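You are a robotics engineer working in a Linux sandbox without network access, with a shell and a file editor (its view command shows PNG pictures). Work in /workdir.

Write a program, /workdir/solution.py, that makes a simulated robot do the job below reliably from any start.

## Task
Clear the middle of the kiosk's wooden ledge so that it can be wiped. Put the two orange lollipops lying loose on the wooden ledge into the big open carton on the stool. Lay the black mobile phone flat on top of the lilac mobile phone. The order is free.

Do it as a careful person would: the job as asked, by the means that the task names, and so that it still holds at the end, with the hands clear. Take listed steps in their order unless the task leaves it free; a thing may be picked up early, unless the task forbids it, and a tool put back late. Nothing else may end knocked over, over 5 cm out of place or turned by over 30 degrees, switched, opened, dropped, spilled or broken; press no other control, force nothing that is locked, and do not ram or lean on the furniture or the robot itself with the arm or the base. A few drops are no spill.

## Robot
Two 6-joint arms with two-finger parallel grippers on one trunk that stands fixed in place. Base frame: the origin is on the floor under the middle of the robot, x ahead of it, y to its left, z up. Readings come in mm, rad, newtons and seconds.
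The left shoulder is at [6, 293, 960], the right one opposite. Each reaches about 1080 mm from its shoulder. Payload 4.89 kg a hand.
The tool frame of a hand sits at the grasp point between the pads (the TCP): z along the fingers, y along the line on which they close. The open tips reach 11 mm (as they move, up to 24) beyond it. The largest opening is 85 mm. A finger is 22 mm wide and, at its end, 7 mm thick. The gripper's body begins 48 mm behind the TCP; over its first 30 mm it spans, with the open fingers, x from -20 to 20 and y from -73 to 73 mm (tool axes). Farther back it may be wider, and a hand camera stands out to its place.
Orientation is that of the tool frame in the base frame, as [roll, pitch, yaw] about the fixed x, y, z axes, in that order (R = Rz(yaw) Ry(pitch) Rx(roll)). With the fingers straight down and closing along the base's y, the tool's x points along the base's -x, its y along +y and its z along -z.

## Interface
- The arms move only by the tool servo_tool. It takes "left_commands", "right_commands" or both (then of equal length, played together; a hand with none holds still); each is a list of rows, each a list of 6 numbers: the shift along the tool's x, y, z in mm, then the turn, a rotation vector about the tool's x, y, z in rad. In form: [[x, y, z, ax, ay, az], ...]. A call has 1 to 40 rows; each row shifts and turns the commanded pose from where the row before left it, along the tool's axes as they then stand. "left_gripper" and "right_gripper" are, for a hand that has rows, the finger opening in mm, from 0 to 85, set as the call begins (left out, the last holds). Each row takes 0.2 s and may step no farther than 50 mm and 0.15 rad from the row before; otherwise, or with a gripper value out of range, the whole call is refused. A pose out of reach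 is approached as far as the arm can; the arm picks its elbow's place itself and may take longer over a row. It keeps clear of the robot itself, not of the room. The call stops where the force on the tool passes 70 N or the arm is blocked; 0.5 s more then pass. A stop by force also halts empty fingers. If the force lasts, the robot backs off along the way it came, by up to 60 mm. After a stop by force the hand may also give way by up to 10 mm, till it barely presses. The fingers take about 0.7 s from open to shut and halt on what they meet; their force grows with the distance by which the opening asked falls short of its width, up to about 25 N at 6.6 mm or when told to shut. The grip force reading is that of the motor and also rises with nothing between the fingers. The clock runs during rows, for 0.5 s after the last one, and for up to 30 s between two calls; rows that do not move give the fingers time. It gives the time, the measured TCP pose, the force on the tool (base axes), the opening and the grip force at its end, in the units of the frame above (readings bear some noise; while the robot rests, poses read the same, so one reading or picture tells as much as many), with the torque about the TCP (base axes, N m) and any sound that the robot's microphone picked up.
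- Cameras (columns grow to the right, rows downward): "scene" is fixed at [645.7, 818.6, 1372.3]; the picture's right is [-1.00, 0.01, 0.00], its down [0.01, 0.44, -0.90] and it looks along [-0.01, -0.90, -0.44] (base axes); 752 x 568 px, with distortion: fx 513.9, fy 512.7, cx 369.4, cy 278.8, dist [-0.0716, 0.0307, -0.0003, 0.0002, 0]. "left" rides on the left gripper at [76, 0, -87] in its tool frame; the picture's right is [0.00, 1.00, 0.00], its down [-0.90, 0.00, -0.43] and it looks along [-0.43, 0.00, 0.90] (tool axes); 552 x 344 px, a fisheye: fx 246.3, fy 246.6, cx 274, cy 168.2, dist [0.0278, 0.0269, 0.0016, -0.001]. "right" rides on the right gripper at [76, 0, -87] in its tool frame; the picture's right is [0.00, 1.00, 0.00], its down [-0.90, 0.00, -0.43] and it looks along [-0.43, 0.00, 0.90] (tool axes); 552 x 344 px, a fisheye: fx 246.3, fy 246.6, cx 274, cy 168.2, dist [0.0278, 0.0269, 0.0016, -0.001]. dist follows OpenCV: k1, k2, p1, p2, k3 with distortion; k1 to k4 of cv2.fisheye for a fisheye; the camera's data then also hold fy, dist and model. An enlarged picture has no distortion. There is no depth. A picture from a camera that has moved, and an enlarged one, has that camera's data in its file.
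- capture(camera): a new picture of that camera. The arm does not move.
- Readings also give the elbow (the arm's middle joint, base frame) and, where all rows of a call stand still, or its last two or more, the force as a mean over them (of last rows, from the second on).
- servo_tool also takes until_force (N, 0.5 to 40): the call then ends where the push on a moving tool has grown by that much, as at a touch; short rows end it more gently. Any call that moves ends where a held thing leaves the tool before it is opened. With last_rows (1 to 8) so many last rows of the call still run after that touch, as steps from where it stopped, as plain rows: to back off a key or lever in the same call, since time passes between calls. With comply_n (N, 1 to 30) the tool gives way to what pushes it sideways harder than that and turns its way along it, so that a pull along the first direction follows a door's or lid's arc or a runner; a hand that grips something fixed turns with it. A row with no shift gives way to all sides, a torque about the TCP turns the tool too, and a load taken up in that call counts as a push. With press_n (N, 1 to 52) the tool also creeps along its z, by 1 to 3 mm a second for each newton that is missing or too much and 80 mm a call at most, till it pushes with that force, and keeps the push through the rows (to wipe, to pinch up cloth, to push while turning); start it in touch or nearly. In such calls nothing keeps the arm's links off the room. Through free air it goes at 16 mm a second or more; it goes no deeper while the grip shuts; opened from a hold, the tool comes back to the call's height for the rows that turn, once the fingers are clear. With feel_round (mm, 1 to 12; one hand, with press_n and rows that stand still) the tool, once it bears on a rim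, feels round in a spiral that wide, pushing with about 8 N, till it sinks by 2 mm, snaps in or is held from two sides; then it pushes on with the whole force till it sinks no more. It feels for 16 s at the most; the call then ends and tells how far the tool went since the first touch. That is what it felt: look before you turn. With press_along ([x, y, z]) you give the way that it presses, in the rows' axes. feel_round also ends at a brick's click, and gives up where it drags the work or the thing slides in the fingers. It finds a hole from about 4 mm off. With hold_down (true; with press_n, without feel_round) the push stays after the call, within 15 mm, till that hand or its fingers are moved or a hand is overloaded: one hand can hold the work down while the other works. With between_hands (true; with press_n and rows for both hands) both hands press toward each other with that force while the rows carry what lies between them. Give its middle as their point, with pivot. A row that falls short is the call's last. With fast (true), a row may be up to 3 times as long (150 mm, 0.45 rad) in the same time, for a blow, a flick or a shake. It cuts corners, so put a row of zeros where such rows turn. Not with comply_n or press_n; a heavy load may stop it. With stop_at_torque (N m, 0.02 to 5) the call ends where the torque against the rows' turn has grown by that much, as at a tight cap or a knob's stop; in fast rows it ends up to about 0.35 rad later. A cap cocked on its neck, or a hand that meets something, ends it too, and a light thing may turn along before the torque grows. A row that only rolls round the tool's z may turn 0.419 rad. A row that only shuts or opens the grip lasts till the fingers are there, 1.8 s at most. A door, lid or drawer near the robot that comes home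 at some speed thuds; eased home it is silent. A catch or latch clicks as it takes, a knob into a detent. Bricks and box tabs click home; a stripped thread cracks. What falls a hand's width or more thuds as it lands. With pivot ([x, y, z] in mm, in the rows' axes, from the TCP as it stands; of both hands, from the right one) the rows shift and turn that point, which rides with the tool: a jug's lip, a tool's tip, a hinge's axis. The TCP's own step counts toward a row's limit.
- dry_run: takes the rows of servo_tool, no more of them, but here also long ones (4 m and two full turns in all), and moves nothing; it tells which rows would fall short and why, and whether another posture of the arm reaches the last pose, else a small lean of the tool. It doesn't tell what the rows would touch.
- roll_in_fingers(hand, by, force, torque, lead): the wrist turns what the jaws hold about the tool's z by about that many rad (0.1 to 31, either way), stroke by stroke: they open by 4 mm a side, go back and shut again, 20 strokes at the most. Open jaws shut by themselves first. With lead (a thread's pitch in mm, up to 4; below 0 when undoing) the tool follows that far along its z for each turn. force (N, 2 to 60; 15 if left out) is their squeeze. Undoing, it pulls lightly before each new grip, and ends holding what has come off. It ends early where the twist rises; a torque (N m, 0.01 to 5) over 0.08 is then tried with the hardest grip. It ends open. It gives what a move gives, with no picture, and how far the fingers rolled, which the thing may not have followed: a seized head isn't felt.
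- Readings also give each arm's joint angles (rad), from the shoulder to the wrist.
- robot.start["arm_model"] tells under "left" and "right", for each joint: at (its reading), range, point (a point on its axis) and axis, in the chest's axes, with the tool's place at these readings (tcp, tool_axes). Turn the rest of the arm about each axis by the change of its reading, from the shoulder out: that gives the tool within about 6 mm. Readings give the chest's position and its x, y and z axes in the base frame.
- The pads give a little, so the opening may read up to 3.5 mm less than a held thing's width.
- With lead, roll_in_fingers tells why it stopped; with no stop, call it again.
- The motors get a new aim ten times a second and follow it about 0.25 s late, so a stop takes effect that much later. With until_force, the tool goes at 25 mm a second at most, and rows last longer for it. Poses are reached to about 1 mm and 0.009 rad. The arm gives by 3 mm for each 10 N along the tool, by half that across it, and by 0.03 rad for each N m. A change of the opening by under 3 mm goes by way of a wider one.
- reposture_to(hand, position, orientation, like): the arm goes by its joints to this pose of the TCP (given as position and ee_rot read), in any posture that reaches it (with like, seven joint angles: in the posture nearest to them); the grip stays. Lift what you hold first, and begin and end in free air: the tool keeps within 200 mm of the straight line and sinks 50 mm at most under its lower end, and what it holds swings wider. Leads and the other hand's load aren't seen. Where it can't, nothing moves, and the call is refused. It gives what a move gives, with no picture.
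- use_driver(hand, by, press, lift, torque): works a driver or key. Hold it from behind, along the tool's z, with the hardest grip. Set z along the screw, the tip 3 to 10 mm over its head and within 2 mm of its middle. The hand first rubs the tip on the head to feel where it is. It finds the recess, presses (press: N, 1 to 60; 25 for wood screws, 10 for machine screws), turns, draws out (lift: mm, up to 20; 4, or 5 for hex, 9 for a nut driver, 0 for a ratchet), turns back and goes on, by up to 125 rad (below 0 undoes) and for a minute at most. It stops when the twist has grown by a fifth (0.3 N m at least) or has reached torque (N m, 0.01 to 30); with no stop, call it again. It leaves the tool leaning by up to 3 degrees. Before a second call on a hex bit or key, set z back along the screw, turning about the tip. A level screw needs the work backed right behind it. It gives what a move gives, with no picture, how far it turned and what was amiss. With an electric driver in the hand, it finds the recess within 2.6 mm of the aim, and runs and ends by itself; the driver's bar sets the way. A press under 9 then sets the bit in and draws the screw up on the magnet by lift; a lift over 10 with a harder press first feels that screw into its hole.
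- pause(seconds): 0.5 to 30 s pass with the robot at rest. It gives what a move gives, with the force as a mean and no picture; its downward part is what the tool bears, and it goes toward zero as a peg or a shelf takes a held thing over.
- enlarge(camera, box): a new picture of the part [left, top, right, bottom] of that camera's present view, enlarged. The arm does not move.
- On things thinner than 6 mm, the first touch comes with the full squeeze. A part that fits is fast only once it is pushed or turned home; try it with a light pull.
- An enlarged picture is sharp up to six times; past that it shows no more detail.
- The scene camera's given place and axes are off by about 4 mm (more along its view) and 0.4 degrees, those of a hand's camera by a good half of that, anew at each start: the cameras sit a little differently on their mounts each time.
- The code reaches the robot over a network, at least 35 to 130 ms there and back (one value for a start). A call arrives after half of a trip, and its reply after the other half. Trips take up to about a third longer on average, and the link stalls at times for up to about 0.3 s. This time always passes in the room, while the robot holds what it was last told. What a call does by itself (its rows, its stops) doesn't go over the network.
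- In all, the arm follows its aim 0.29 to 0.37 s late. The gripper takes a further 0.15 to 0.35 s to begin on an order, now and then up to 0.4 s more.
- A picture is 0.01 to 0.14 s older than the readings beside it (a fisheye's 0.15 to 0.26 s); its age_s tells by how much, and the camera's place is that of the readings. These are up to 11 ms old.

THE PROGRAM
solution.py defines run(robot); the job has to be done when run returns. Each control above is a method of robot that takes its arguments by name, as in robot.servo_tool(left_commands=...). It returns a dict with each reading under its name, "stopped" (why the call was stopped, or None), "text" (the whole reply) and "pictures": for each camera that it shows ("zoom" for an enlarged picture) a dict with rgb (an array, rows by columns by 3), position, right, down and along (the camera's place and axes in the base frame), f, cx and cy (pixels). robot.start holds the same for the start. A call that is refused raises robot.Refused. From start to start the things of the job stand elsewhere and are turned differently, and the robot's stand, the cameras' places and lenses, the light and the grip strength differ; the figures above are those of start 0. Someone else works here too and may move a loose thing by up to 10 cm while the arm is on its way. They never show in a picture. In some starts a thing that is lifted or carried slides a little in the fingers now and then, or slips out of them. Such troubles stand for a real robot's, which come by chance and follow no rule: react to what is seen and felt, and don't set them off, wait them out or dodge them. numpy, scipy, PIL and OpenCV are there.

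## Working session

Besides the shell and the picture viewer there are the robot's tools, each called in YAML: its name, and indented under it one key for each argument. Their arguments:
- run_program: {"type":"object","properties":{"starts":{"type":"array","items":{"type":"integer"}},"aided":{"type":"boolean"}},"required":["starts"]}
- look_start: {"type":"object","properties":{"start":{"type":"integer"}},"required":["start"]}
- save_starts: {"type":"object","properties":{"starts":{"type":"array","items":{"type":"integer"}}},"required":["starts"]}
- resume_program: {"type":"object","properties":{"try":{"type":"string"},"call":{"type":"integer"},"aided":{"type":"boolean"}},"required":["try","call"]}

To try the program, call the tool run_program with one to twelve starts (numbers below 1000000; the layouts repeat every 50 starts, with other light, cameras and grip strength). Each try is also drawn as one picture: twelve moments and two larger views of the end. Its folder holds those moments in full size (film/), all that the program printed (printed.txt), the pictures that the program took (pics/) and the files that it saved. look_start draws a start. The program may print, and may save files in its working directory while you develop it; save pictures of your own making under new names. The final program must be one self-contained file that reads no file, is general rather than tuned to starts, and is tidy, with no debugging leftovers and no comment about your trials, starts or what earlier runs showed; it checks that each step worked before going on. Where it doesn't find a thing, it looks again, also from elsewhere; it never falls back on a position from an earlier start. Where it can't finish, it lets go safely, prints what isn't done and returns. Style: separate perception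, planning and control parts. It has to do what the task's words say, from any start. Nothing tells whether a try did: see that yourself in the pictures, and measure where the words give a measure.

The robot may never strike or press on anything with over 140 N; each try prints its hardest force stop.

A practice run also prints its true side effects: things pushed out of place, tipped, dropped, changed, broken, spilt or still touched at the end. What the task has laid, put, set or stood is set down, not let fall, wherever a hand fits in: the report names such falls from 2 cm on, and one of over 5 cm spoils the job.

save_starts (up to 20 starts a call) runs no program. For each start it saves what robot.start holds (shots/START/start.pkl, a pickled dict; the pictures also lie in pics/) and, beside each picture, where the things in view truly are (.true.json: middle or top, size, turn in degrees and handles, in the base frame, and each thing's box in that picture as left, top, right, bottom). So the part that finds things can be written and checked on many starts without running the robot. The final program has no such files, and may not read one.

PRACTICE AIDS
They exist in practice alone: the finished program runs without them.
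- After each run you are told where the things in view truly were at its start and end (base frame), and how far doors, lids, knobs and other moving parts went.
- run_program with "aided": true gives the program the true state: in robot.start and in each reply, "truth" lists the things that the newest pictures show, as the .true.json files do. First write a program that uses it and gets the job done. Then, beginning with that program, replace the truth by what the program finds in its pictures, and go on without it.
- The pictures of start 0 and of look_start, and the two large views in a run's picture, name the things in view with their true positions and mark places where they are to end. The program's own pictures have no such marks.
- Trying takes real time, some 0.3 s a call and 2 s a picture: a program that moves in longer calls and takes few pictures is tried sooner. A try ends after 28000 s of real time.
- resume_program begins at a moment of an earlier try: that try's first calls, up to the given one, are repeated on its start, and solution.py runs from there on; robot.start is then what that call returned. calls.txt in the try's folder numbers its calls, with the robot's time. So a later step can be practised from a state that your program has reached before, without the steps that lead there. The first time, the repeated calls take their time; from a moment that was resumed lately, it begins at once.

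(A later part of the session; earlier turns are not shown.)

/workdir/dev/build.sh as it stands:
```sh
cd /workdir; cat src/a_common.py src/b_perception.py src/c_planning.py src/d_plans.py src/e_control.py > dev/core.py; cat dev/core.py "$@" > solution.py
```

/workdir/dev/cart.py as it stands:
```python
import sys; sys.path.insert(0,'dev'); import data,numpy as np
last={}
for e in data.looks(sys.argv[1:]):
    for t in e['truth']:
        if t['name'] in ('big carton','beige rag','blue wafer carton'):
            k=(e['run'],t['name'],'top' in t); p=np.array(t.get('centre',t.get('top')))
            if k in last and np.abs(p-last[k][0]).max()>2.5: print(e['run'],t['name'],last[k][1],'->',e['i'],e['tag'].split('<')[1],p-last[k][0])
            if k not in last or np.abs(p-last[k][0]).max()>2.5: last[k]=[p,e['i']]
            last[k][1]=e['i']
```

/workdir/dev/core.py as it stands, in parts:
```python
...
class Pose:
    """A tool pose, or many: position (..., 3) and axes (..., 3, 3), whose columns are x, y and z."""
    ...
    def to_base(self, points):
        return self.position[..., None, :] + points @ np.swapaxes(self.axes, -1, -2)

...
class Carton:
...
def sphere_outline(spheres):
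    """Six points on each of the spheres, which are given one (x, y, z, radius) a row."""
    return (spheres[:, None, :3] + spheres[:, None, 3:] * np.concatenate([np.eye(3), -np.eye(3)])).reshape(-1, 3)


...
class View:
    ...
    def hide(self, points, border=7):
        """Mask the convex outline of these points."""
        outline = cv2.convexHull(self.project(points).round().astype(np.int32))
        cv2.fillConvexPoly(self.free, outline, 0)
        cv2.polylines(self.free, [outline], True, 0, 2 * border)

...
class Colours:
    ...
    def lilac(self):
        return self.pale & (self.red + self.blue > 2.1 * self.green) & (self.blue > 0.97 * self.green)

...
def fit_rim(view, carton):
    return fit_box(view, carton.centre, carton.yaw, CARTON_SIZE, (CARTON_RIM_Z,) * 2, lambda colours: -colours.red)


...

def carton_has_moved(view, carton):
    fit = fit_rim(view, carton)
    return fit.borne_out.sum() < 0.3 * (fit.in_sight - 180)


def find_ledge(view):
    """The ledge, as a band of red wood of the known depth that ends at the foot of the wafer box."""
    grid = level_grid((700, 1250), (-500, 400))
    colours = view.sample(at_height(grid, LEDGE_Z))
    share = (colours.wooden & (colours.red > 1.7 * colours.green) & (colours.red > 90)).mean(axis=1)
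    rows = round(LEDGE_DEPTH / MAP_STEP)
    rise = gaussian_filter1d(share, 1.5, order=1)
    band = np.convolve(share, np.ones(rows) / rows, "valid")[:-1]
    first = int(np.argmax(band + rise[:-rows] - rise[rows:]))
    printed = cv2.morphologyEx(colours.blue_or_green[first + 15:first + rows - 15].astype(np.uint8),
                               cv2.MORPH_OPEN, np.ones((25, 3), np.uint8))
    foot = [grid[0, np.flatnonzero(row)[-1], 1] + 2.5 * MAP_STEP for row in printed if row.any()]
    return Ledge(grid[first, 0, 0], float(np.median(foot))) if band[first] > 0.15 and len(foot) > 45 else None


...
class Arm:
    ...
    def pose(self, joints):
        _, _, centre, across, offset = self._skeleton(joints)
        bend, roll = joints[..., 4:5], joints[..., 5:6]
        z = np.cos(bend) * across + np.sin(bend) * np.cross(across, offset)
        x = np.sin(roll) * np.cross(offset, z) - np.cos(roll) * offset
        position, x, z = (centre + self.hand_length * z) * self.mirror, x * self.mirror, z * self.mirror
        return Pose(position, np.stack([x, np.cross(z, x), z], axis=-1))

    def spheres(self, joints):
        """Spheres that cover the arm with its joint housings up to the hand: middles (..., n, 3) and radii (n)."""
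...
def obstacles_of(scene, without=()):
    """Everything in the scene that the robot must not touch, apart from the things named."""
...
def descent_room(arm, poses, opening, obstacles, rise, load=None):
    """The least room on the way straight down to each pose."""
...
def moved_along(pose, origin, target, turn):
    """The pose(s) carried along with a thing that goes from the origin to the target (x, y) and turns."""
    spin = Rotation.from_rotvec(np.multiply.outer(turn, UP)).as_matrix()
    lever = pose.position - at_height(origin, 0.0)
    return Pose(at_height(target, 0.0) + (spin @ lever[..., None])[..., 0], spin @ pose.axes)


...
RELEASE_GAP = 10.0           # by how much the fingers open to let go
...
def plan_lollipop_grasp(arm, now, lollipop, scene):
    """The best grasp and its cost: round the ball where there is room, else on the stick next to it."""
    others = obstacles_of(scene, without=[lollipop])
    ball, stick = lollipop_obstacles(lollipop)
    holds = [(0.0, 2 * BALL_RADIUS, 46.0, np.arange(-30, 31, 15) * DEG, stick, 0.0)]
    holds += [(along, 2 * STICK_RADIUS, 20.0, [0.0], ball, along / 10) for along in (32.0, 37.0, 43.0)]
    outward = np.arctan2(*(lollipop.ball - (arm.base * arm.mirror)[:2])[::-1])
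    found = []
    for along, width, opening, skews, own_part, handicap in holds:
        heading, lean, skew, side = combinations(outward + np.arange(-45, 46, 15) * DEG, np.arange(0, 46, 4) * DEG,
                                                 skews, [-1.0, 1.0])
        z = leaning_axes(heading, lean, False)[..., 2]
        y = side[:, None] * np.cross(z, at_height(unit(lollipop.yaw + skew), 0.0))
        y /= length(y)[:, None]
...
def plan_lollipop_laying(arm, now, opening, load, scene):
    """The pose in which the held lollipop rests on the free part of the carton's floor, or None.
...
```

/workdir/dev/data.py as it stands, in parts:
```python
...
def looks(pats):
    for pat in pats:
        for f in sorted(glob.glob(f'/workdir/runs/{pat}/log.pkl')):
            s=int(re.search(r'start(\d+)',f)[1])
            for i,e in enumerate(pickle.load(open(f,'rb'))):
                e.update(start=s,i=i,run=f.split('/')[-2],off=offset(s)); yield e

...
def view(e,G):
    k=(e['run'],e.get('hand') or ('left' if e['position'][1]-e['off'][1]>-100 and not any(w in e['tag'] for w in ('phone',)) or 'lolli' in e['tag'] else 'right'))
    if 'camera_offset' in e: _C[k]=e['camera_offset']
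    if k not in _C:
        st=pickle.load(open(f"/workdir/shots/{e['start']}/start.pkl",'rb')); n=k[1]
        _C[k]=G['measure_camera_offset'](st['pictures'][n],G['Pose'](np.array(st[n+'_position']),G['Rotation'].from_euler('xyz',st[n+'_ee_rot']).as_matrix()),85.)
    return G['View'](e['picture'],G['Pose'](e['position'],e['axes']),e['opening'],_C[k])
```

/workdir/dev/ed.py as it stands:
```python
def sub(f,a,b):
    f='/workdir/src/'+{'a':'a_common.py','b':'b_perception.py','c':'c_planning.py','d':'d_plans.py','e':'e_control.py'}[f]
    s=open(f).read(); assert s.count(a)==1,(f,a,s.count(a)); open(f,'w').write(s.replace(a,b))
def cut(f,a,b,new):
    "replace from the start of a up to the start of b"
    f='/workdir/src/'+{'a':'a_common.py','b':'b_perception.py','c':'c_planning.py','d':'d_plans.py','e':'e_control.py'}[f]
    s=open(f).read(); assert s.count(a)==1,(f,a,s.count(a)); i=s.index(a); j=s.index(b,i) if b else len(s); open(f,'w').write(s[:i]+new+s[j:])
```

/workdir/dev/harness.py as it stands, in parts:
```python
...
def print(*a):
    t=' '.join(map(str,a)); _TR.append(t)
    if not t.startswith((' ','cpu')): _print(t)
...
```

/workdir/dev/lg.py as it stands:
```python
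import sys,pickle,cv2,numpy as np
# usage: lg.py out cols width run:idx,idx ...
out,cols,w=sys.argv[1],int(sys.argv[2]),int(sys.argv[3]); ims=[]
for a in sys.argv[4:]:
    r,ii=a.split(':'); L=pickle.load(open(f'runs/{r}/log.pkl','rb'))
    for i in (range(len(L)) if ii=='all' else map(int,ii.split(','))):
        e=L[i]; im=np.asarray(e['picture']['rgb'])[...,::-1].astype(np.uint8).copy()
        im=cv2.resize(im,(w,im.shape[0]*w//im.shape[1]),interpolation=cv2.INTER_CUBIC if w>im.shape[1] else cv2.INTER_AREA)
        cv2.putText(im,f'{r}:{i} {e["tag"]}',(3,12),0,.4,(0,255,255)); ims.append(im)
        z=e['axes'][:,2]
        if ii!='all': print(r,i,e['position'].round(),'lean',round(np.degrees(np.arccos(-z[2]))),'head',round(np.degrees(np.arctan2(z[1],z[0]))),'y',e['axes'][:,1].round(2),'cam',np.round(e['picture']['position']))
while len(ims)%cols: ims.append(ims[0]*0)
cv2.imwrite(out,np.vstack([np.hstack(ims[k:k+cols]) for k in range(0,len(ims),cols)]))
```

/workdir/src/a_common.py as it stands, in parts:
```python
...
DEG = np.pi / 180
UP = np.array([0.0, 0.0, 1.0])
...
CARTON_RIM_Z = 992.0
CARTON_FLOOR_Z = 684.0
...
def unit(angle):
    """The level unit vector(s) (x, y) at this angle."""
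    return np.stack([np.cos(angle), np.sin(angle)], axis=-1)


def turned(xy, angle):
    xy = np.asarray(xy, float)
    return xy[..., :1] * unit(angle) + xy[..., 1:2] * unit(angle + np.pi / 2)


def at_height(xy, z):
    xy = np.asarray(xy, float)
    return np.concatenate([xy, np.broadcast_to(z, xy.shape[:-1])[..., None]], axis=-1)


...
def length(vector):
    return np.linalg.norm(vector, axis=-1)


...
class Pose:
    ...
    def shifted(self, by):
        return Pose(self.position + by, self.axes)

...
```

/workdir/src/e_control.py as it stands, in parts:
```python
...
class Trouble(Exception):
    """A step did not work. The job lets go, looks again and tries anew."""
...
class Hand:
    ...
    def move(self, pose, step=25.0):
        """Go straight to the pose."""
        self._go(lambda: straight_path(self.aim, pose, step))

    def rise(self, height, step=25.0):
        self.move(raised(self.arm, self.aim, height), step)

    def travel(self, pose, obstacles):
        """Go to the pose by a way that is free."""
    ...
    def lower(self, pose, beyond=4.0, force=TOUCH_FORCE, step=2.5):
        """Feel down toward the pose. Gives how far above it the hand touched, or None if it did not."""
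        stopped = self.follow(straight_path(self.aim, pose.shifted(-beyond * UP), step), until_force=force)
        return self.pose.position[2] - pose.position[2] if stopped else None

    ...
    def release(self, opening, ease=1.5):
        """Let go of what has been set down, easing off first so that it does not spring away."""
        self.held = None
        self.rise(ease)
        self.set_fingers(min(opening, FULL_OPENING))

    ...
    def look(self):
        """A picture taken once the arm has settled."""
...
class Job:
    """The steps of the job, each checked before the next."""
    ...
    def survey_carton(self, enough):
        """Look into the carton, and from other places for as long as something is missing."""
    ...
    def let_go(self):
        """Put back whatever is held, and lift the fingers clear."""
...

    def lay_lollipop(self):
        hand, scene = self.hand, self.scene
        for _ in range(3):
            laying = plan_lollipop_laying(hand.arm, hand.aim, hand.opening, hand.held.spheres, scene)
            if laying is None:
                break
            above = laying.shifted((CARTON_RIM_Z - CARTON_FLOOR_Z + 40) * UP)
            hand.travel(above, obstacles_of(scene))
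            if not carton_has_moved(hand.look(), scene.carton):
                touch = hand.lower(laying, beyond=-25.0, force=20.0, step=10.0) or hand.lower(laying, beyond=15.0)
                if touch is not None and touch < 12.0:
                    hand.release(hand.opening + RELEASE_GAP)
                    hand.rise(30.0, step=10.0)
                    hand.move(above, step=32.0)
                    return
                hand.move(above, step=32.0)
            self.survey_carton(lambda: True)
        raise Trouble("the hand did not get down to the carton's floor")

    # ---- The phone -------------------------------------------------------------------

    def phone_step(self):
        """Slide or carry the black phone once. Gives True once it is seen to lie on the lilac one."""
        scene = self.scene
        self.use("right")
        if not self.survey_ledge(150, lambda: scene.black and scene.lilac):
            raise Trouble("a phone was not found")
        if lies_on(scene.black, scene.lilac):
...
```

View /workdir/dev/a.jpg

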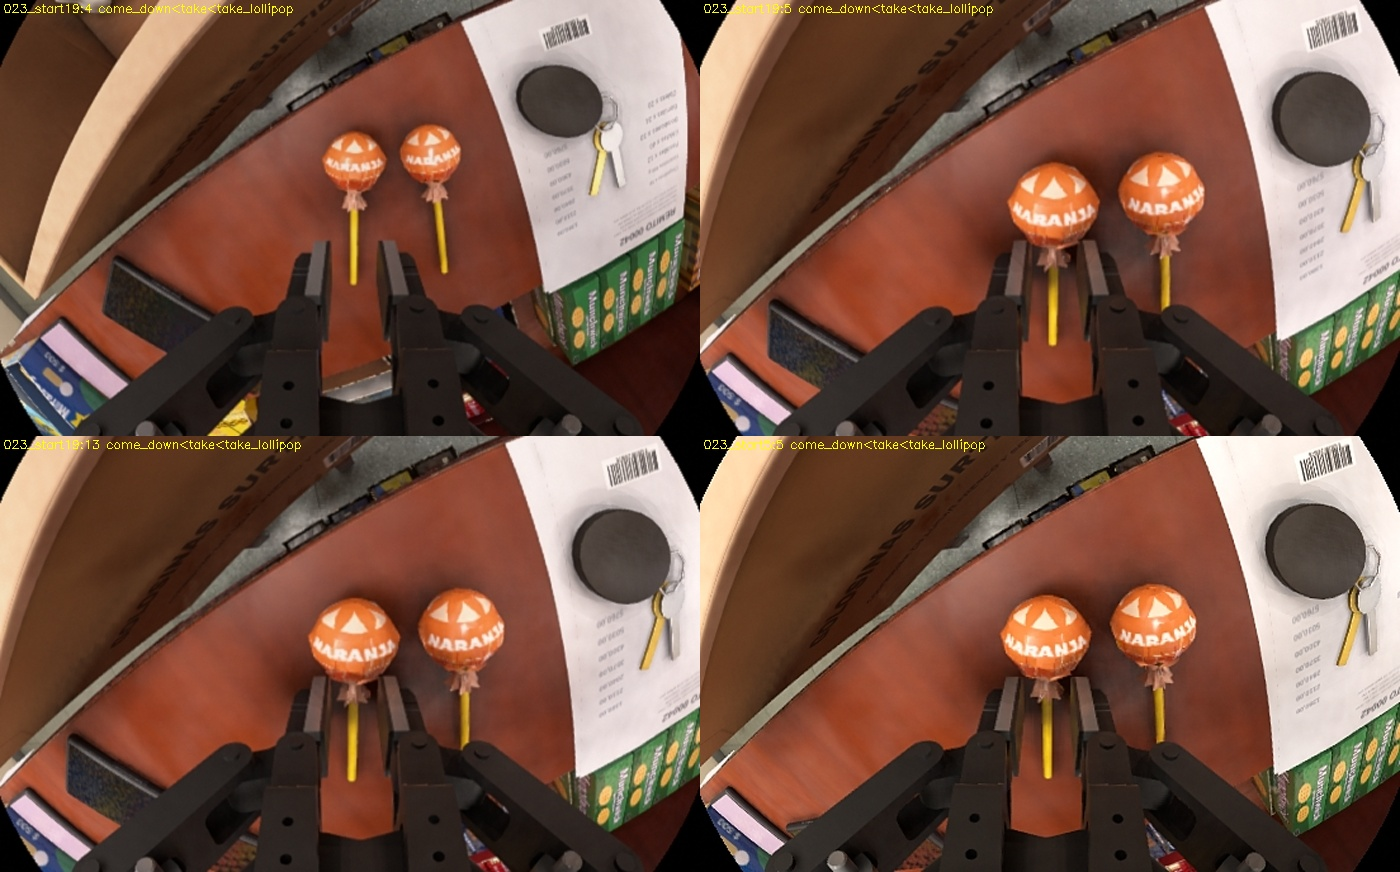

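```bash
cd /workdir && python - <<'E'
import sys; sys.path.insert(0,'dev')
from ed import *
sub('d','''ball, along / 10) for along in (32.0, 37.0, 43.0)]''','''ball, along / 12) for along in (37.0, 42.0, 48.0)]''')
sub('d','round the ball where there is room, else on the stick next to it."""','round the ball where there is room, else on the stick, past the frill."""')
E
sh dev/build.sh dev/harness.py; cat dev/t6.py; python dev/t6.py | cut -c1-200 | tail -20
```

```text
import sys,pickle,time
exec(open('dev/core.py').read())
np.set_printoptions(suppress=True,precision=2,linewidth=200)
st=pickle.load(open('shots/0/start.pkl','rb')); L=Arm('left',st)
for o in map(np.array,((-50,0),(-50,50),(0,0),(0,50),(50,0),(50,50))):
    lo=[Lollipop(np.array(c)+o-35*unit(y*DEG),y*DEG) for c,y in (((934,141),-15),((915,98),-30))]
    sc=Scene(Carton(np.array([547,21])+o,9.8*DEG),Ledge(850+o[0],-308+o[1]),None,None,lo)
    now=plan_view(L,parking_pose(L,Pose(np.array(st['left_position']),Rotation.from_euler('xyz',st['left_ee_rot']).as_matrix())),np.array([910+o[0],62+o[1],1190.]),obstacles_of(sc))
    while sc.lollipops:
        (c,g),l=min(((plan_lollipop_grasp(L,now,l,sc),l) for l in sc.lollipops),key=lambda x:x[0][0])
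        t=time.time(); sp=lollipop_spheres(l); load=at_height(g.pose.to_tool(sp[:,:3]),sp[:,3]); d=plan_lollipop_laying(L,g.pose,g.width,load,sc)
        sc.lollipops=[x for x in sc.lollipops if x is not l]
        if d is None: print(o,'NONE'); continue
        b,e=d.to_base(load[[0,-1],:3]); sc.in_carton.append(Lollipop(b[:2],np.arctan2(*(e-b)[1::-1]),684.))
        print(o,f'w{g.width} lean{np.degrees(np.arccos(-g.pose.axes[2,2])):.0f} ball',turned(b[:2]-sc.carton.centre,-sc.carton.yaw).round(),(b[2]-698.5).round(),'end',turned(e[:2]-sc.carton.centre,-sc.carton.yaw).round(),(e[2]-686).round(),'z',d.axes[:,2],'room',clearance(L,straight_path(d.shifted(348*UP),d,5.),g.width+10,carton_obstacles(sc.carton,0.),load).min().round(),'roll',L.joints(g.pose)[0][5].round(1),L.joints(d)[0][5].round(1),f't{time.time()-t:.1f}')
[-50   0] w4.0 lean0 ball [ 94. -22.] 6.0 end [151. -84.] 0.0 z [ 0.12  0.26 -0.96] room 3.0 roll -0.3 -0.1 t0.5
[-50   0] w29.0 lean0 ball [103. -73.] 1.0 end [186. -50.] 17.0 z [ 0.12  0.17 -0.98] room 4.0 roll -2.7 -1.6 t0.5
[-50  50] w4.0 lean0 ball [109. -26.] 2.0 end [164. -92.] 2.0 z [ 0.24  0.26 -0.94] room 5.0 roll -0.4 -0.3 t0.6
[-50  50] w29.0 lean0 ball [146. -14.] 9.0 end [215. -62.] 11.0 z [ 0.23  0.42 -0.88] room 3.0 roll -2.8 -2.6 t0.6
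[0 0] w4.0 lean12 ball [124. -54.] 0.0 end [79. 19.] 4.0 z [ 0.    0.34 -0.94] room 2.0 roll -0.3 2.9 t0.5
[0 0] w29.0 lean4 ball [ 90. -67.] 9.0 end [ 166. -100.] 0.0 z [ 0.    0.17 -0.98] room 4.0 roll -2.7 -2.3 t0.5
[ 0 50] w4.0 lean8 ball [112. -73.] 0.0 end [197. -70.] 1.0 z [ 0.12  0.17 -0.98] room 3.0 roll -0.4 0.6 t0.6
[ 0 50] w29.0 lean0 ball [104.   1.] 8.0 end [182. -28.] 0.0 z [ 0.    0.42 -0.91] room 5.0 roll -2.8 -2.4 t0.6
[50  0] w29.0 lean24 ball [ 90. -18.] 0.0 end [129.  57.] 1.0 z [-0.12  0.34 -0.93] room -0.0 roll -2.8 -1.0 t0.5
[50  0] w29.0 lean12 ball [120. -73.] 7.0 end [186. -22.] 0.0 z [ 0.    0.17 -0.98] room -2.0 roll -0.3 1.3 t0.5
[50 50] w29.0 lean24 ball [ 90. -12.] 0.0 end [52. 64.] 5.0 z [-0.12  0.34 -0.93] room 6.0 roll -2.8 -0.0 t0.5
[50 50] w29.0 lean8 ball [120. -67.] 2.0 end [188. -16.] 1.0 z [ 0.    0.17 -0.98] room 2.0 roll -0.4 1.2 t0.5
```

```bash
cd /workdir && cat > dev/fake.py <<'E'


# ---- practice: pretend that things were seen elsewhere, to try the checks
_run2=run
def run(robot):
    rng=np.random.default_rng(int(np.asarray(robot.start['pictures']['left']['rgb']).sum()))
    done=set(); cp=Job.carry_phone; tl=Job.take_lollipop; ll=Job.lay_lollipop
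    def carry(self,grasp,laying):
        if 'A' not in done:
            done.add('A'); d=np.array([rng.uniform(-15,0),rng.uniform(25,70)]); print('FAKE lilac',d.round())
            self.scene.lilac=replace(self.scene.lilac,centre=self.scene.lilac.centre+d); laying=replace(laying,pose=laying.pose.shifted(at_height(d,0.)))
        cp(self,grasp,laying)
    def take(self):
        if 'B' not in done:
            done.add('B'); d=np.array([rng.uniform(-10,10),-rng.uniform(15,90)]); print('FAKE lollipop',d.round())
            l=min(self.scene.lollipops,key=lambda l:l.ball[1]); self.scene.lollipops=[replace(l,ball=l.ball+d)]
        tl(self)
    def lay(self):
        if 'C' not in done:
            done.add('C'); d=unit(rng.uniform(0,7))*rng.uniform(20,80); print('FAKE carton',d.round())
            self.scene.carton=replace(self.scene.carton,centre=self.scene.carton.centre+d)
        ll(self)
    Job.carry_phone=carry; Job.take_lollipop=take; Job.lay_lollipop=lay
    _run2(robot)
E
sh dev/build.sh dev/harness.py dev/fake.py; python -c "import solution"
```

```text
(no output)
```

run_program:
  starts: [21,22,23,24]
  aided: true

```text
start 21: the program ran to its end; ended at 257 s after 143 calls; force stops 0; side effects: none; picture: runs/024_start21/film.png
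truly, at the start (base frame, mm): lollipop middle [934.0, 141.0, 939.0], turned -15.0 degrees; big carton top [634.0, 36.0, 684.0], turned -80.0 degrees; lollipop middle [915.0, 97.0, 939.0], turned -30.0 degrees; mobile phone middle [954.0, -22.0, 934.0], turned 94.0 degrees; mobile phone middle [941.0, -227.0, 934.0], turned -92.0 degrees
truly, at the end (base frame, mm): mobile phone middle [942.0, -228.0, 943.0], turned 86.0 degrees; mobile phone middle [941.0, -227.0, 934.0], turned -92.0 degrees; wrapped bonbon middle [896.0, -456.0, 1305.0], turned 90.0 degrees; wrapped bonbon middle [896.0, -439.0, 1192.0], turned -95.0 degrees; lollipop middle [937.0, 413.0, 1251.0], turned 3.0 degrees; lollipop middle [931.0, 420.0, 1238.0], turned -35.0 degrees; wrapped bonbon middle [903.0, -480.0, 1283.0], turned -54.0 degrees; wrapped bonbon middle [894.0, -519.0, 1279.0], turned -90.0 degrees; wrapped bonbon middle [898.0, -490.0, 1193.0], turned -87.0 degrees; beige rag middle [702.0, 229.0, 923.0], its own corners [[626.0, 265.0, 807.0], [615.0, 183.0, 904.0], [774.0, 199.0, 879.0], [789.0, 249.0, 844.0]], 24% lying open; wrapped bonbon middle [915.0, -445.0, 1283.0], turned 0.0 degrees; lollipop middle [939.0, 498.0, 1237.0], turned 0.0 degrees; wrapped bonbon middle [911.0, -429.0, 1166.0], turned 179.0 degrees; lollipop middle [932.0, 531.0, 1263.0], turned 18.0 degrees; lollipop middle [929.0, 402.0, 1145.0], turned 16.0 degrees; lollipop middle [957.0, 414.0, 1224.0], turned 25.0 degrees
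truly, parts that move: brass door key turns from -35 (shut) to 100 (open) degrees: -0 at the start, -0 to -0 on the way, -0 at the end; steel door key turns from -35 (shut) to 100 (open) degrees: 0 at the start, 0 to 0 on the way, 0 at the end
FAKE lollipop [ -2. -66.]
Setback: the thing is no longer where it was seen
FAKE carton [14. 34.]
FAKE lilac [-11.  46.]
Setback: the lilac phone is no longer where it was seen
Done: the middle of the ledge is clear.

start 22: the program ran to its end; ended at 326 s after 178 calls; force stops 0; side effects: none; picture: runs/024_start22/film.png
truly, at the start (base frame, mm): lollipop middle [934.0, 141.0, 939.0], turned -15.0 degrees; big carton top [634.0, 36.0, 684.0], turned -80.0 degrees; lollipop middle [915.0, 97.0, 939.0], turned -30.0 degrees; mobile phone middle [971.0, -62.0, 934.0], turned -177.0 degrees; mobile phone middle [945.0, -245.0, 934.0], turned -90.0 degrees
truly, at the end (base frame, mm): lollipop middle [629.0, -7.0, 694.0], turned 159.0 degrees; mobile phone middle [944.0, -238.0, 943.0], turned 90.0 degrees; mobile phone middle [945.0, -245.0, 934.0], turned -90.0 degrees; wrapped bonbon middle [896.0, -456.0, 1305.0], turned 90.0 degrees; wrapped bonbon middle [896.0, -439.0, 1192.0], turned -95.0 degrees; lollipop middle [937.0, 413.0, 1251.0], turned 3.0 degrees; lollipop middle [931.0, 420.0, 1238.0], turned -35.0 degrees; wrapped bonbon middle [903.0, -480.0, 1283.0], turned -54.0 degrees; wrapped bonbon middle [894.0, -519.0, 1279.0], turned -90.0 degrees; wrapped bonbon middle [898.0, -490.0, 1193.0], turned -87.0 degrees; wrapped bonbon middle [900.0, -477.0, 1166.0], turned 101.0 degrees; wrapped bonbon middle [915.0, -445.0, 1283.0], turned 0.0 degrees; beige rag middle [703.0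, 227.0, 923.0], its own corners [[627.0, 264.0, 806.0], [616.0, 179.0, 906.0], [775.0, 196.0, 880.0], [791.0, 247.0, 844.0]], 24% lying open; lollipop middle [939.0, 498.0, 1237.0], turned 0.0 degrees; wrapped bonbon middle [911.0, -429.0, 1166.0], turned 179.0 degrees; lollipop middle [929.0, 402.0, 1145.0], turned 16.0 degrees
truly, parts that move: brass door key turns from -35 (shut) to 100 (open) degrees: -0 at the start, -0 to -0 on the way, -0 at the end; steel door key turns from -35 (shut) to 100 (open) degrees: 0 at the start, 0 to 0 on the way, 0 at the end
FAKE lollipop [  8. -22.]
Setback: the thing is no longer where it was seen
FAKE carton [ 17. -42.]
FAKE lilac [-2. 49.]
Setback: the lilac phone is no longer where it was seen
Setback: the thing is no longer where it was seen
Done: the middle of the ledge is clear.

start 23: the program ran to its end; ended at 289 s after 152 calls; force stops 0; side effects: none; picture: runs/024_start23/film.png
truly, at the start (base frame, mm): lollipop middle [934.0, 141.0, 939.0], turned -15.0 degrees; big carton top [634.0, 36.0, 684.0], turned -80.0 degrees; lollipop middle [915.0, 97.0, 939.0], turned -30.0 degrees; mobile phone middle [960.0, -46.0, 934.0], turned 0.0 degrees; mobile phone middle [945.0, -245.0, 934.0], turned -90.0 degrees; beige rag middle [702.0, 229.0, 923.0], its own corners [[626.0, 265.0, 807.0], [615.0, 183.0, 904.0], [774.0, 199.0, 879.0], [789.0, 249.0, 844.0]], 24% lying open; lollipop middle [937.0, 413.0, 1251.0], turned 3.0 degrees; lollipop middle [929.0, 402.0, 1145.0], turned 16.0 degrees; lollipop middle [931.0, 420.0, 1238.0], turned -35.0 degrees
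truly, at the end (base frame, mm): lollipop middle [623.0, 21.0, 694.0], turned 133.0 degrees; mobile phone middle [943.0, -245.0, 943.0], turned -90.0 degrees; mobile phone middle [946.0, -244.0, 934.0], turned -90.0 degrees; wrapped bonbon middle [896.0, -456.0, 1305.0], turned 90.0 degrees; wrapped bonbon middle [896.0, -439.0, 1192.0], turned -95.0 degrees; lollipop middle [937.0, 413.0, 1251.0], turned 3.0 degrees; lollipop middle [931.0, 420.0, 1238.0], turned -35.0 degrees; wrapped bonbon middle [903.0, -480.0, 1283.0], turned -54.0 degrees; wrapped bonbon middle [894.0, -519.0, 1279.0], turned -90.0 degrees; wrapped bonbon middle [898.0, -490.0, 1193.0], turned -87.0 degrees; wrapped bonbon middle [915.0, -445.0, 1283.0], turned 0.0 degrees; wrapped bonbon middle [900.0, -477.0, 1166.0], turned 101.0 degrees; beige rag middle [702.0, 229.0, 923.0], its own corners [[626.0, 266.0, 805.0], [615.0, 181.0, 906.0], [774.0, 198.0, 881.0], [790.0, 250.0, 843.0]], 24% lying open; lollipop middle [939.0, 498.0, 1237.0], turned 0.0 degrees; wrapped bonbon middle [911.0, -429.0, 1166.0], turned 179.0 degrees; lollipop middle [932.0, 531.0, 1263.0], turned 18.0 degrees
truly, parts that move: brass door key turns from -35 (shut) to 100 (open) degrees: -0 at the start, -0 to -0 on the way, -0 at the end; steel door key turns from -35 (shut) to 100 (open) degrees: 0 at the start, 0 to 0 on the way, 0 at the end
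FAKE lollipop [ -8. -66.]
Setback: the thing is no longer where it was seen
FAKE carton [22. 14.]
FAKE lilac [-11.  31.]
Done: the middle of the ledge is clear.

start 24: the program ran to its end; ended at 308 s after 155 calls; force stops 0; side effects: none; picture: runs/024_start24/film.png
truly, at the start (base frame, mm): lollipop middle [934.0, 141.0, 939.0], turned -15.0 degrees; big carton top [634.0, 36.0, 684.0], turned -80.0 degrees; lollipop middle [915.0, 98.0, 939.0], turned -30.0 degrees; mobile phone middle [945.0, -62.0, 934.0], turned 77.0 degrees; mobile phone middle [927.0, -244.0, 934.0], turned 93.0 degrees; beige rag middle [702.0, 229.0, 923.0], its own corners [[626.0, 265.0, 807.0], [615.0, 183.0, 904.0], [774.0, 199.0, 879.0], [789.0, 250.0, 844.0]], 24% lying open
truly, at the end (base frame, mm): lollipop middle [690.0, 50.0, 694.0], turned 43.0 degrees; big carton top [633.0, 90.0, 684.0], turned -76.0 degrees; lollipop middle [652.0, 87.0, 694.0], turned 166.0 degrees; mobile phone middle [927.0, -245.0, 943.0], turned 92.0 degrees; mobile phone middle [927.0, -244.0, 934.0], turned 93.0 degrees; beige rag middle [685.0, 287.0, 924.0], its own corners [[605.0, 317.0, 811.0], [598.0, 237.0, 900.0], [760.0, 260.0, 877.0], [772.0, 316.0, 847.0]], 25% lying open; wrapped bonbon middle [896.0, -456.0, 1305.0], turned 90.0 degrees; wrapped bonbon middle [896.0, -439.0, 1192.0], turned -95.0 degrees; lollipop middle [937.0, 413.0, 1251.0], turned 3.0 degrees; lollipop middle [931.0, 421.0, 1238.0], turned -35.0 degrees; wrapped bonbon middle [903.0, -480.0, 1283.0], turned -54.0 degrees; wrapped bonbon middle [898.0, -490.0, 1193.0], turned -87.0 degrees; wrapped bonbon middle [915.0, -445.0, 1283.0], turned 0.0 degrees; wrapped bonbon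 middle [900.0, -476.0, 1166.0], turned 101.0 degrees; wrapped bonbon middle [911.0, -429.0, 1166.0], turned 179.0 degrees; lollipop middle [929.0, 402.0, 1145.0], turned 16.0 degrees
truly, parts that move: brass door key turns from -35 (shut) to 100 (open) degrees: -0 at the start, -0 to -0 on the way, -0 at the end; steel door key turns from -35 (shut) to 100 (open) degrees: 0 at the start, 0 to 0 on the way, 0 at the end
FAKE lollipop [  9. -70.]
Setback: the thing is no longer where it was seen
FAKE carton [-15.  78.]
FAKE lilac [-12.  55.]
Setback: the held thing slipped out of the fingers
Done: the middle of the ledge is clear.
```

```bash
cd /workdir && python dev/cart.py '024_*'; for s in 21 22 23 24; do echo == $s; grep -A8 "FAKE carton" runs/024_start$s/trace.txt | cut -c1-170 | grep -v find_; done;  grep -A24 "FAKE lilac" runs/024_start23/trace.txt | cut -c1-170 | tail -14
```

```text
024_start24 big carton 9 -> 10 survey_carton [-1. 53.  0.]
024_start24 beige rag 9 -> 10 survey_carton [-16.  56.   1.]
024_start24 big carton 9 -> 10 survey_carton [-1. 46.  0.]
== 21
FAKE carton [14. 34.]
  #36 t62.2 left rows18 {} [669.1, 46.1, 1063.5] w 29.0 gf 29.9 F [-0.5, 0.4, -0.7]  []
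 LOOK 9 lay_lollipop<lay<lollipop_step [('lol', 688, 80, 1040, 55, 35), ('lol', 915, 97, 939, -30, 8), ('mob', 954, -22, 934, 94, 0), ('mob', 941, -227, 934, -92, 0), ('l
    carton_has_moved True
  #39 t66.8 left rows12 {} [661.1, 75.6, 1131.9] w 29.0 gf 30.1 F [0.1, 0.2, -0.8]  []
 LOOK 10 views_from<survey_carton<lay_lollipop [('lol', 701, 63, 1113, -21, 32), ('lol', 915, 97, 939, -30, 8), ('mob', 954, -22, 934, 94, 0), ('mob', 941, -227, 934, -92
    refit_carton None
== 22
FAKE carton [ 17. -42.]
  #36 t64.0 left rows29 {} [647.3, -55.2, 1058.6] w 4.1 gf 18.3 F [-1.1, 0.6, 0.7]  []
 LOOK 9 lay_lollipop<lay<lollipop_step [('lol', 934, 141, 939, -15, 8), ('lol', 646, -51, 1042, 157, 15), ('mob', 971, -62, 934, -177, 0), ('mob', 945, -245, 934, -90, 0)
    carton_has_moved False
  #39 t70.6 left rows33 {'until_force': 20.0} [645.7, -55.6, 948.1] w 4.1 gf 19.1 F [0, 0.3, 0.1] row 13 (left hand): the force on the tool changed by as muc []
  #41 t73.2 left rows4 {} [646, -55.1, 1059.5] w 4.1 gf 18.6 F [0, 0.5, -0.7]  []
  #42 t75.3 left rows7 {} [660.9, 0.1, 1131.1] w 4.1 gf 18.5 F [0.7, 0.4, -0.7]  []
 LOOK 10 views_from<survey_carton<lay_lollipop [('lol', 934, 141, 939, -15, 8), ('lol', 669, 0, 1116, 180, 45), ('mob', 971, -62, 934, -177, 0), ('mob', 945, -245, 934, -
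    refit_carton None
== 23
FAKE carton [22. 14.]
  #36 t63.6 left rows19 {} [694.4, 4.8, 1060.1] w 3.6 gf 29.8 F [0.2, 0.8, -0.5]  []
 LOOK 9 lay_lollipop<lay<lollipop_step [('lol', 934, 141, 939, -15, 8), ('lol', 694, 7, 1045, 61, 8), ('mob', 960, -46, 934, 0, 0), ('mob', 945, -245, 934, -90, 0), ('lol
    carton_has_moved False
  #39 t78.5 left rows33 {'until_force': 20.0} [694.8, 5.6, 735.8] w 3.6 gf 30.4 F [0.8, 0, -0.6]  []
  #40 t81.2 left rows16 {'until_force': 4.0} [695.3, 4, 715.5] w 3.6 gf 29.5 F [-0.3, -0.3, 0.5] row 10 (left hand): the force on the tool changed by as muc []
  #42 t83.3 left rows1 {} [695.3, 4, 716.6] w 3.6 gf 29.9 F [-0.3, -0.3, 0.3]  []
  #43 t84.6 left rows1 {'left_gripper': 13.6} [695.3, 4, 716.7] w 13.8 gf 0.1 F [0.8, 0.2, 0.1]  []
  #44 t86.2 left rows4 {} [695.7, 6.3, 747.0] w 13.8 gf 0.1 F [0.5, 0.3, 0.2]  []
== 24
FAKE carton [-15.  78.]
  #36 t63.6 left rows28 {} [635.9, 97, 1060.4] w 4.0 gf 37.0 F [0.7, -0.2, -1.1]  []
 LOOK 9 lay_lollipop<lay<lollipop_step [('lol', 934, 141, 939, -15, 8), ('lol', 636, 102, 1043, 132, 12), ('mob', 945, -62, 934, 77, 0), ('mob', 927, -244, 934, 93, 0)]
    carton_has_moved False
  #39 t78.3 left rows33 {'until_force': 20.0} [637, 95.1, 736.6] w 4.0 gf 35.9 F [-0.1, 0.1, 0.1]  []
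  #40 t79.9 left rows16 {'until_force': 4.0} [636.6, 94.8, 729.9] w 4.0 gf 36.1 F [-0.1, 0.1, -0.8] row 5 (left hand): the force on the tool changed by as much []
  #42 t84.1 left rows11 {} [634.4, 97, 1059.6] w 3.4 gf 36.5 F [-0.3, -0.1, -0.5]  []
  #43 t92.8 left rows40 {} [632.2, 121.6, 1123.5] w 3.4 gf 36.4 F [-0.4, 0.7, -0.2]  []
  #44 t94.5 left rows5 {} [628.2, 122.9, 1131.7] w 3.4 gf 36.1 F [-0.1, -0.4, -0.3]  []
  #110 t219.8 right rows4 {} [937.8, -57.5, 972.4] w 74.9 gf 34.6 F [0.2, -1, -1.7]  []
  #111 t222.8 right rows11 {} [931.7, -214.6, 974.0] w 74.9 gf 34.6 F [-0.1, 0.1, -1.3]  []
 LOOK 24 carry_phone<carry<phone_step [('lol', 623, 21, 694, 133, 8), ('lol', 694, 11, 694, 60, 8), ('mob', 935, -215, 959, -92, 0), ('mob', 945, -245, 934, -90, 0)]
    lilac_phone_has_moved False
  #114 t226.7 right rows10 {'until_force': 5.0} [931.1, -214.7, 958.1] w 74.9 gf 34.6 F [-0.2, 0.4, -0.7] row 10 (right hand): the force on the tool changed by as mu []
 LOOK 25 carry_phone<carry<phone_step [('lol', 623, 21, 694, 133, 8), ('lol', 694, 11, 694, 60, 8), ('mob', 935, -215, 943, -92, 0), ('mob', 945, -245, 934, -90, 0)]
  #118 t229.9 right rows1 {} [931.2, -214.7, 958.3] w 74.9 gf 34.4 F [-0.7, 0.5, -1.9]  []
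  #119 t231.8 right rows1 {'right_gripper': 80.0} [931.2, -214.7, 958.3] w 80.6 gf 0.0 F [-0.3, 0.6, -0.1]  []
  #120 t233.7 right rows6 {} [932.2, -214.1, 992.8] w 80.6 gf 0.1 F [0.3, 0.2, -0.1]  []
  #121 t239.7 right rows26 {} [871.3, -156.8, 1069.1] w 80.6 gf 0.0 F [-0.5, 0.8, -0.2]  []
  #122 t241.1 right rows1 {'right_gripper': 85.0} [871.3, -156.7, 1069.1] w 85.3 gf 0.0 F [1.1, -0.4, 0.0]  []
 LOOK 26 views_from<survey_ledge<phone_step [('lol', 623, 21, 694, 133, 8), ('lol', 694, 11, 694, 60, 8), ('mob', 935, -215, 943, -92, 0), ('mob', 945, -245, 934, -90, 0)
    find_lollipops []
    find_lilac_phone (946,-245,-0.3,930)
```

```bash
cd /workdir && cat > dev/p4.py <<'E'
import sys; sys.path.insert(0,'dev'); import data
exec(open('dev/core.py').read())
np.set_printoptions(suppress=True,precision=1,linewidth=200)
rng=np.random.default_rng(0)
for e in data.looks(sys.argv[1:]):
    if not e['tag'].startswith('lay_lolli'): continue
    v=data.view(e,globals()); v.hide(Pose(e['position'],e['axes']).to_base(sphere_outline(e['load'])))
    c=Carton(**e['found'][0][1][0][1]); f=fit_rim(v,c)
    out=[]
    for k in range(5):
        g=fit_rim(v,Carton(c.centre+unit(rng.uniform(0,7))*rng.uniform(30,100),c.yaw)); out.append(int(g.borne_out.sum()))
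    print(e['run'],e['i'],f.in_sight,f.borne_out,(f.centre-c.centre),out)
E
python dev/p4.py '023_*' '022_start15' | head -30; python dev/lg.py dev/a.jpg 3 460 023_start0:6,11 023_start5:6,11 023_start4:6,11 >/dev/null
```

```text
023_start0 6 684.0 [228.  16.  52. 220.] [-0.2 -0.4] [36, 216, 48, 32, 92]
023_start0 11 732.0 [144. 372.  20. 112.] [-0.5  1.1] [16, 164, 168, 8, 32]
023_start14 6 500.0 [140. 132.   0. 140.] [1.2 3.8] [320, 140, 48, 60, 144]
023_start14 11 504.0 [ 48. 180.   0. 200.] [-0.4  1.7] [76, 80, 108, 296, 376]
023_start17 6 648.0 [228.  28.   4. 200.] [-0.3 -1.3] [84, 36, 180, 292, 236]
023_start17 11 308.0 [ 24. 220.   0.   0.] [-2.9  0.2] [8, 224, 16, 300, 44]
023_start18 6 640.0 [228.  24.   0. 188.] [ 0.7 -2. ] [228, 252, 108, 60, 236]
023_start18 11 700.0 [128. 396.  16. 104.] [-0.9  0.8] [8, 208, 492, 12, 444]
023_start19 14 460.0 [128. 108.   0. 108.] [-0.6  0.3] [76, 24, 16, 120, 48]
023_start19 19 392.0 [132. 148.   0. 112.] [-0.4  0.5] [264, 268, 16, 48, 16]
023_start2 6 652.0 [228.  12.  88. 200.] [-0.7 -0.4] [212, 64, 340, 268, 216]
023_start2 11 684.0 [128. 376.   8. 112.] [0.6 1.2] [44, 148, 0, 472, 20]
023_start3 6 660.0 [132.  92.   0. 308.] [-0.1 -0.9] [216, 244, 308, 432, 216]
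023_start3 11 368.0 [  0. 176.   0.  60.] [ 0.4 -2.2] [36, 8, 32, 12, 236]
023_start4 6 464.0 [ 20. 180.   0. 116.] [12.6  3. ] [36, 68, 24, 296, 36]
023_start4 11 488.0 [ 48. 204.   0. 204.] [-0.5  0.4] [412, 68, 36, 424, 420]
023_start5 6 460.0 [124. 104.   0.  96.] [-1.2  2.1] [24, 156, 96, 228, 52]
023_start5 11 452.0 [120. 164.   0. 132.] [-0.3  1. ] [4, 8, 108, 72, 316]
023_start7 6 676.0 [136.  80.   0. 308.] [ 0.1 -0.4] [84, 184, 152, 264, 68]
023_start7 11 564.0 [ 44. 368.   4.  84.] [-1.1  2.6] [116, 452, 56, 372, 4]
022_start15 6 812.0 [296. 196.  44.  96.] [-0.2  1.7] [68, 412, 32, 280, 12]
022_start15 11 540.0 [ 48. 184.   0. 208.] [-1.  0.] [84, 220, 104, 68, 400]
```

View /workdir/dev/a.jpg

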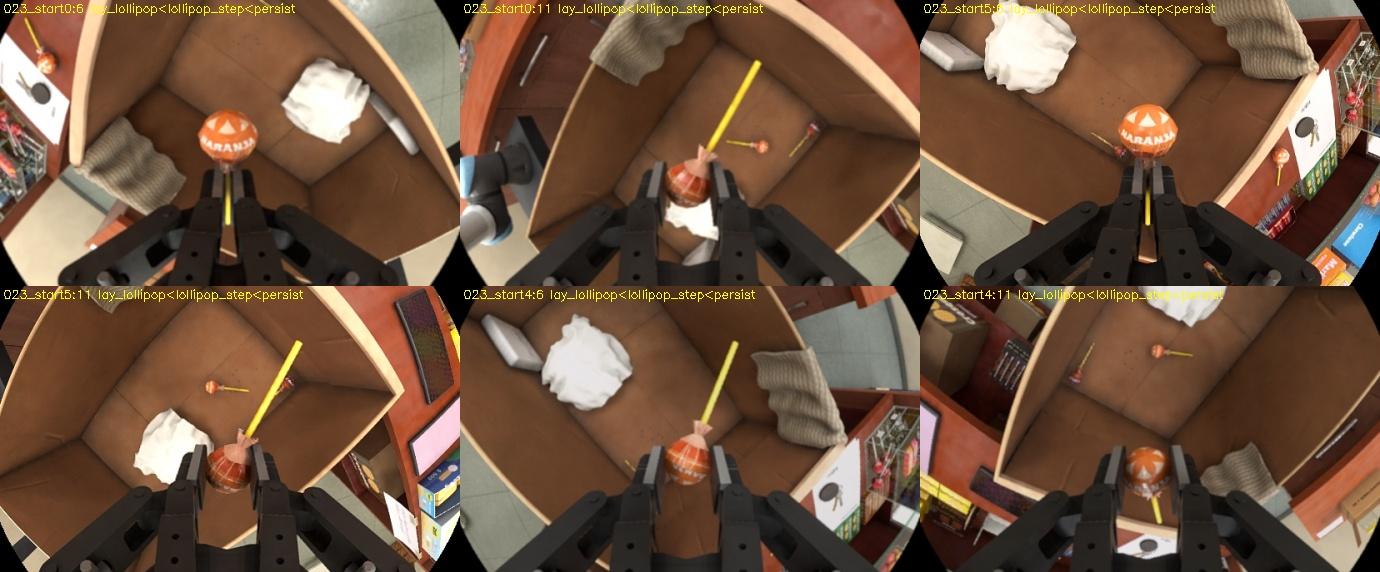

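```bash
cd /workdir && python - <<'E'
import sys; sys.path.insert(0,'dev')
from ed import *
cut('b','def carton_has_moved','def find_ledge','''def shows_carton(view, carton):
    """Whether the part of the rim that is in sight lies where it is expected."""
    fit = fit_rim(view, carton)
    return fit.borne_out.sum() > 0.58 * fit.in_sight and abs(turned(fit.centre - carton.centre, -carton.yaw)[1]) < 7.0


''')
cut('e','    def lay_lollipop(self):','    # ---- The phone','''    def lay_lollipop(self):
        """Set the held lollipop down on the carton's floor. If the carton is not as expected, it is surveyed anew."""
        hand, scene = self.hand, self.scene
        for just_surveyed in (False, True, True):
            laying = plan_lollipop_laying(hand.arm, hand.aim, hand.opening, hand.held.spheres, scene)
            if laying is None:
                break
            above = laying.shifted((CARTON_RIM_Z - CARTON_FLOOR_Z + 40) * UP)
            hand.travel(above, obstacles_of(scene))
            if just_surveyed or shows_carton(hand.look(), scene.carton):
                touch = hand.lower(laying, beyond=-25.0, force=20.0, step=10.0) or hand.lower(laying, beyond=15.0)
                if touch is not None and touch < 12.0:
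                    hand.release(hand.opening + RELEASE_GAP)
                    hand.rise(30.0, step=10.0)
                    hand.move(above, step=32.0)
                    return
                hand.move(above, step=32.0)
            self.survey_carton(lambda: True)
        raise Trouble("the hand did not get down to the carton's floor")

''')
E
cat > dev/shuffle.py <<'E'


# ---- practice: scatter the lollipops before the job
_run2=run
def run(robot):
    rng=np.random.default_rng(int(np.asarray(robot.start['pictures']['left']['rgb']).sum()))
    ll=Job.lay_lollipop; tl=Job.take_lollipop; put=[]
    def take(self):
        al=self.scene.lollipops
        if len(put)==1:
            keep=min(al,key=lambda l:length(l.ball-put[0])); pg=plan_lollipop_grasp
            globals()['plan_lollipop_grasp']=lambda a,n,l,s:(np.inf,None) if l is keep else pg(a,n,l,s)
            try: tl(self)
            finally: globals()['plan_lollipop_grasp']=pg
        else: tl(self)
    def lay(self):
        h=self.hand; sc=self.scene
        if len(put)>=2: return ll(self)
        p=h.held.taken_at; ob=obstacles_of(sc)
        for k in range(3000):
            d=unit(rng.uniform(0,7))*rng.uniform(30,100); t=rng.uniform(-np.pi,np.pi)
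            q=moved_along(p,p.position[:2],p.position[:2]+d,t); e=q.to_base(h.held.spheres[[0,-1],:3])
            if e[:,0].min()>sc.ledge.front+25 and e[:,0].max()<sc.ledge.back-15 and e[:,1].max()<sc.ledge.right+500 and descent_room(h.arm,q[None].shifted(5*UP),h.opening+10,ob,40,h.held.spheres)[0]>2: break
        print('SHUFFLE',d.round(),round(t/DEG)); put.append(e[0,:2]); h.held.taken_at=q; self.let_go()
    Job.lay_lollipop=lay; Job.take_lollipop=take; Job.phone_step=lambda s:True
    _run2(robot)
E
sh dev/build.sh dev/harness.py dev/shuffle.py; python -c "import solution"
```

```text
(no output)
```

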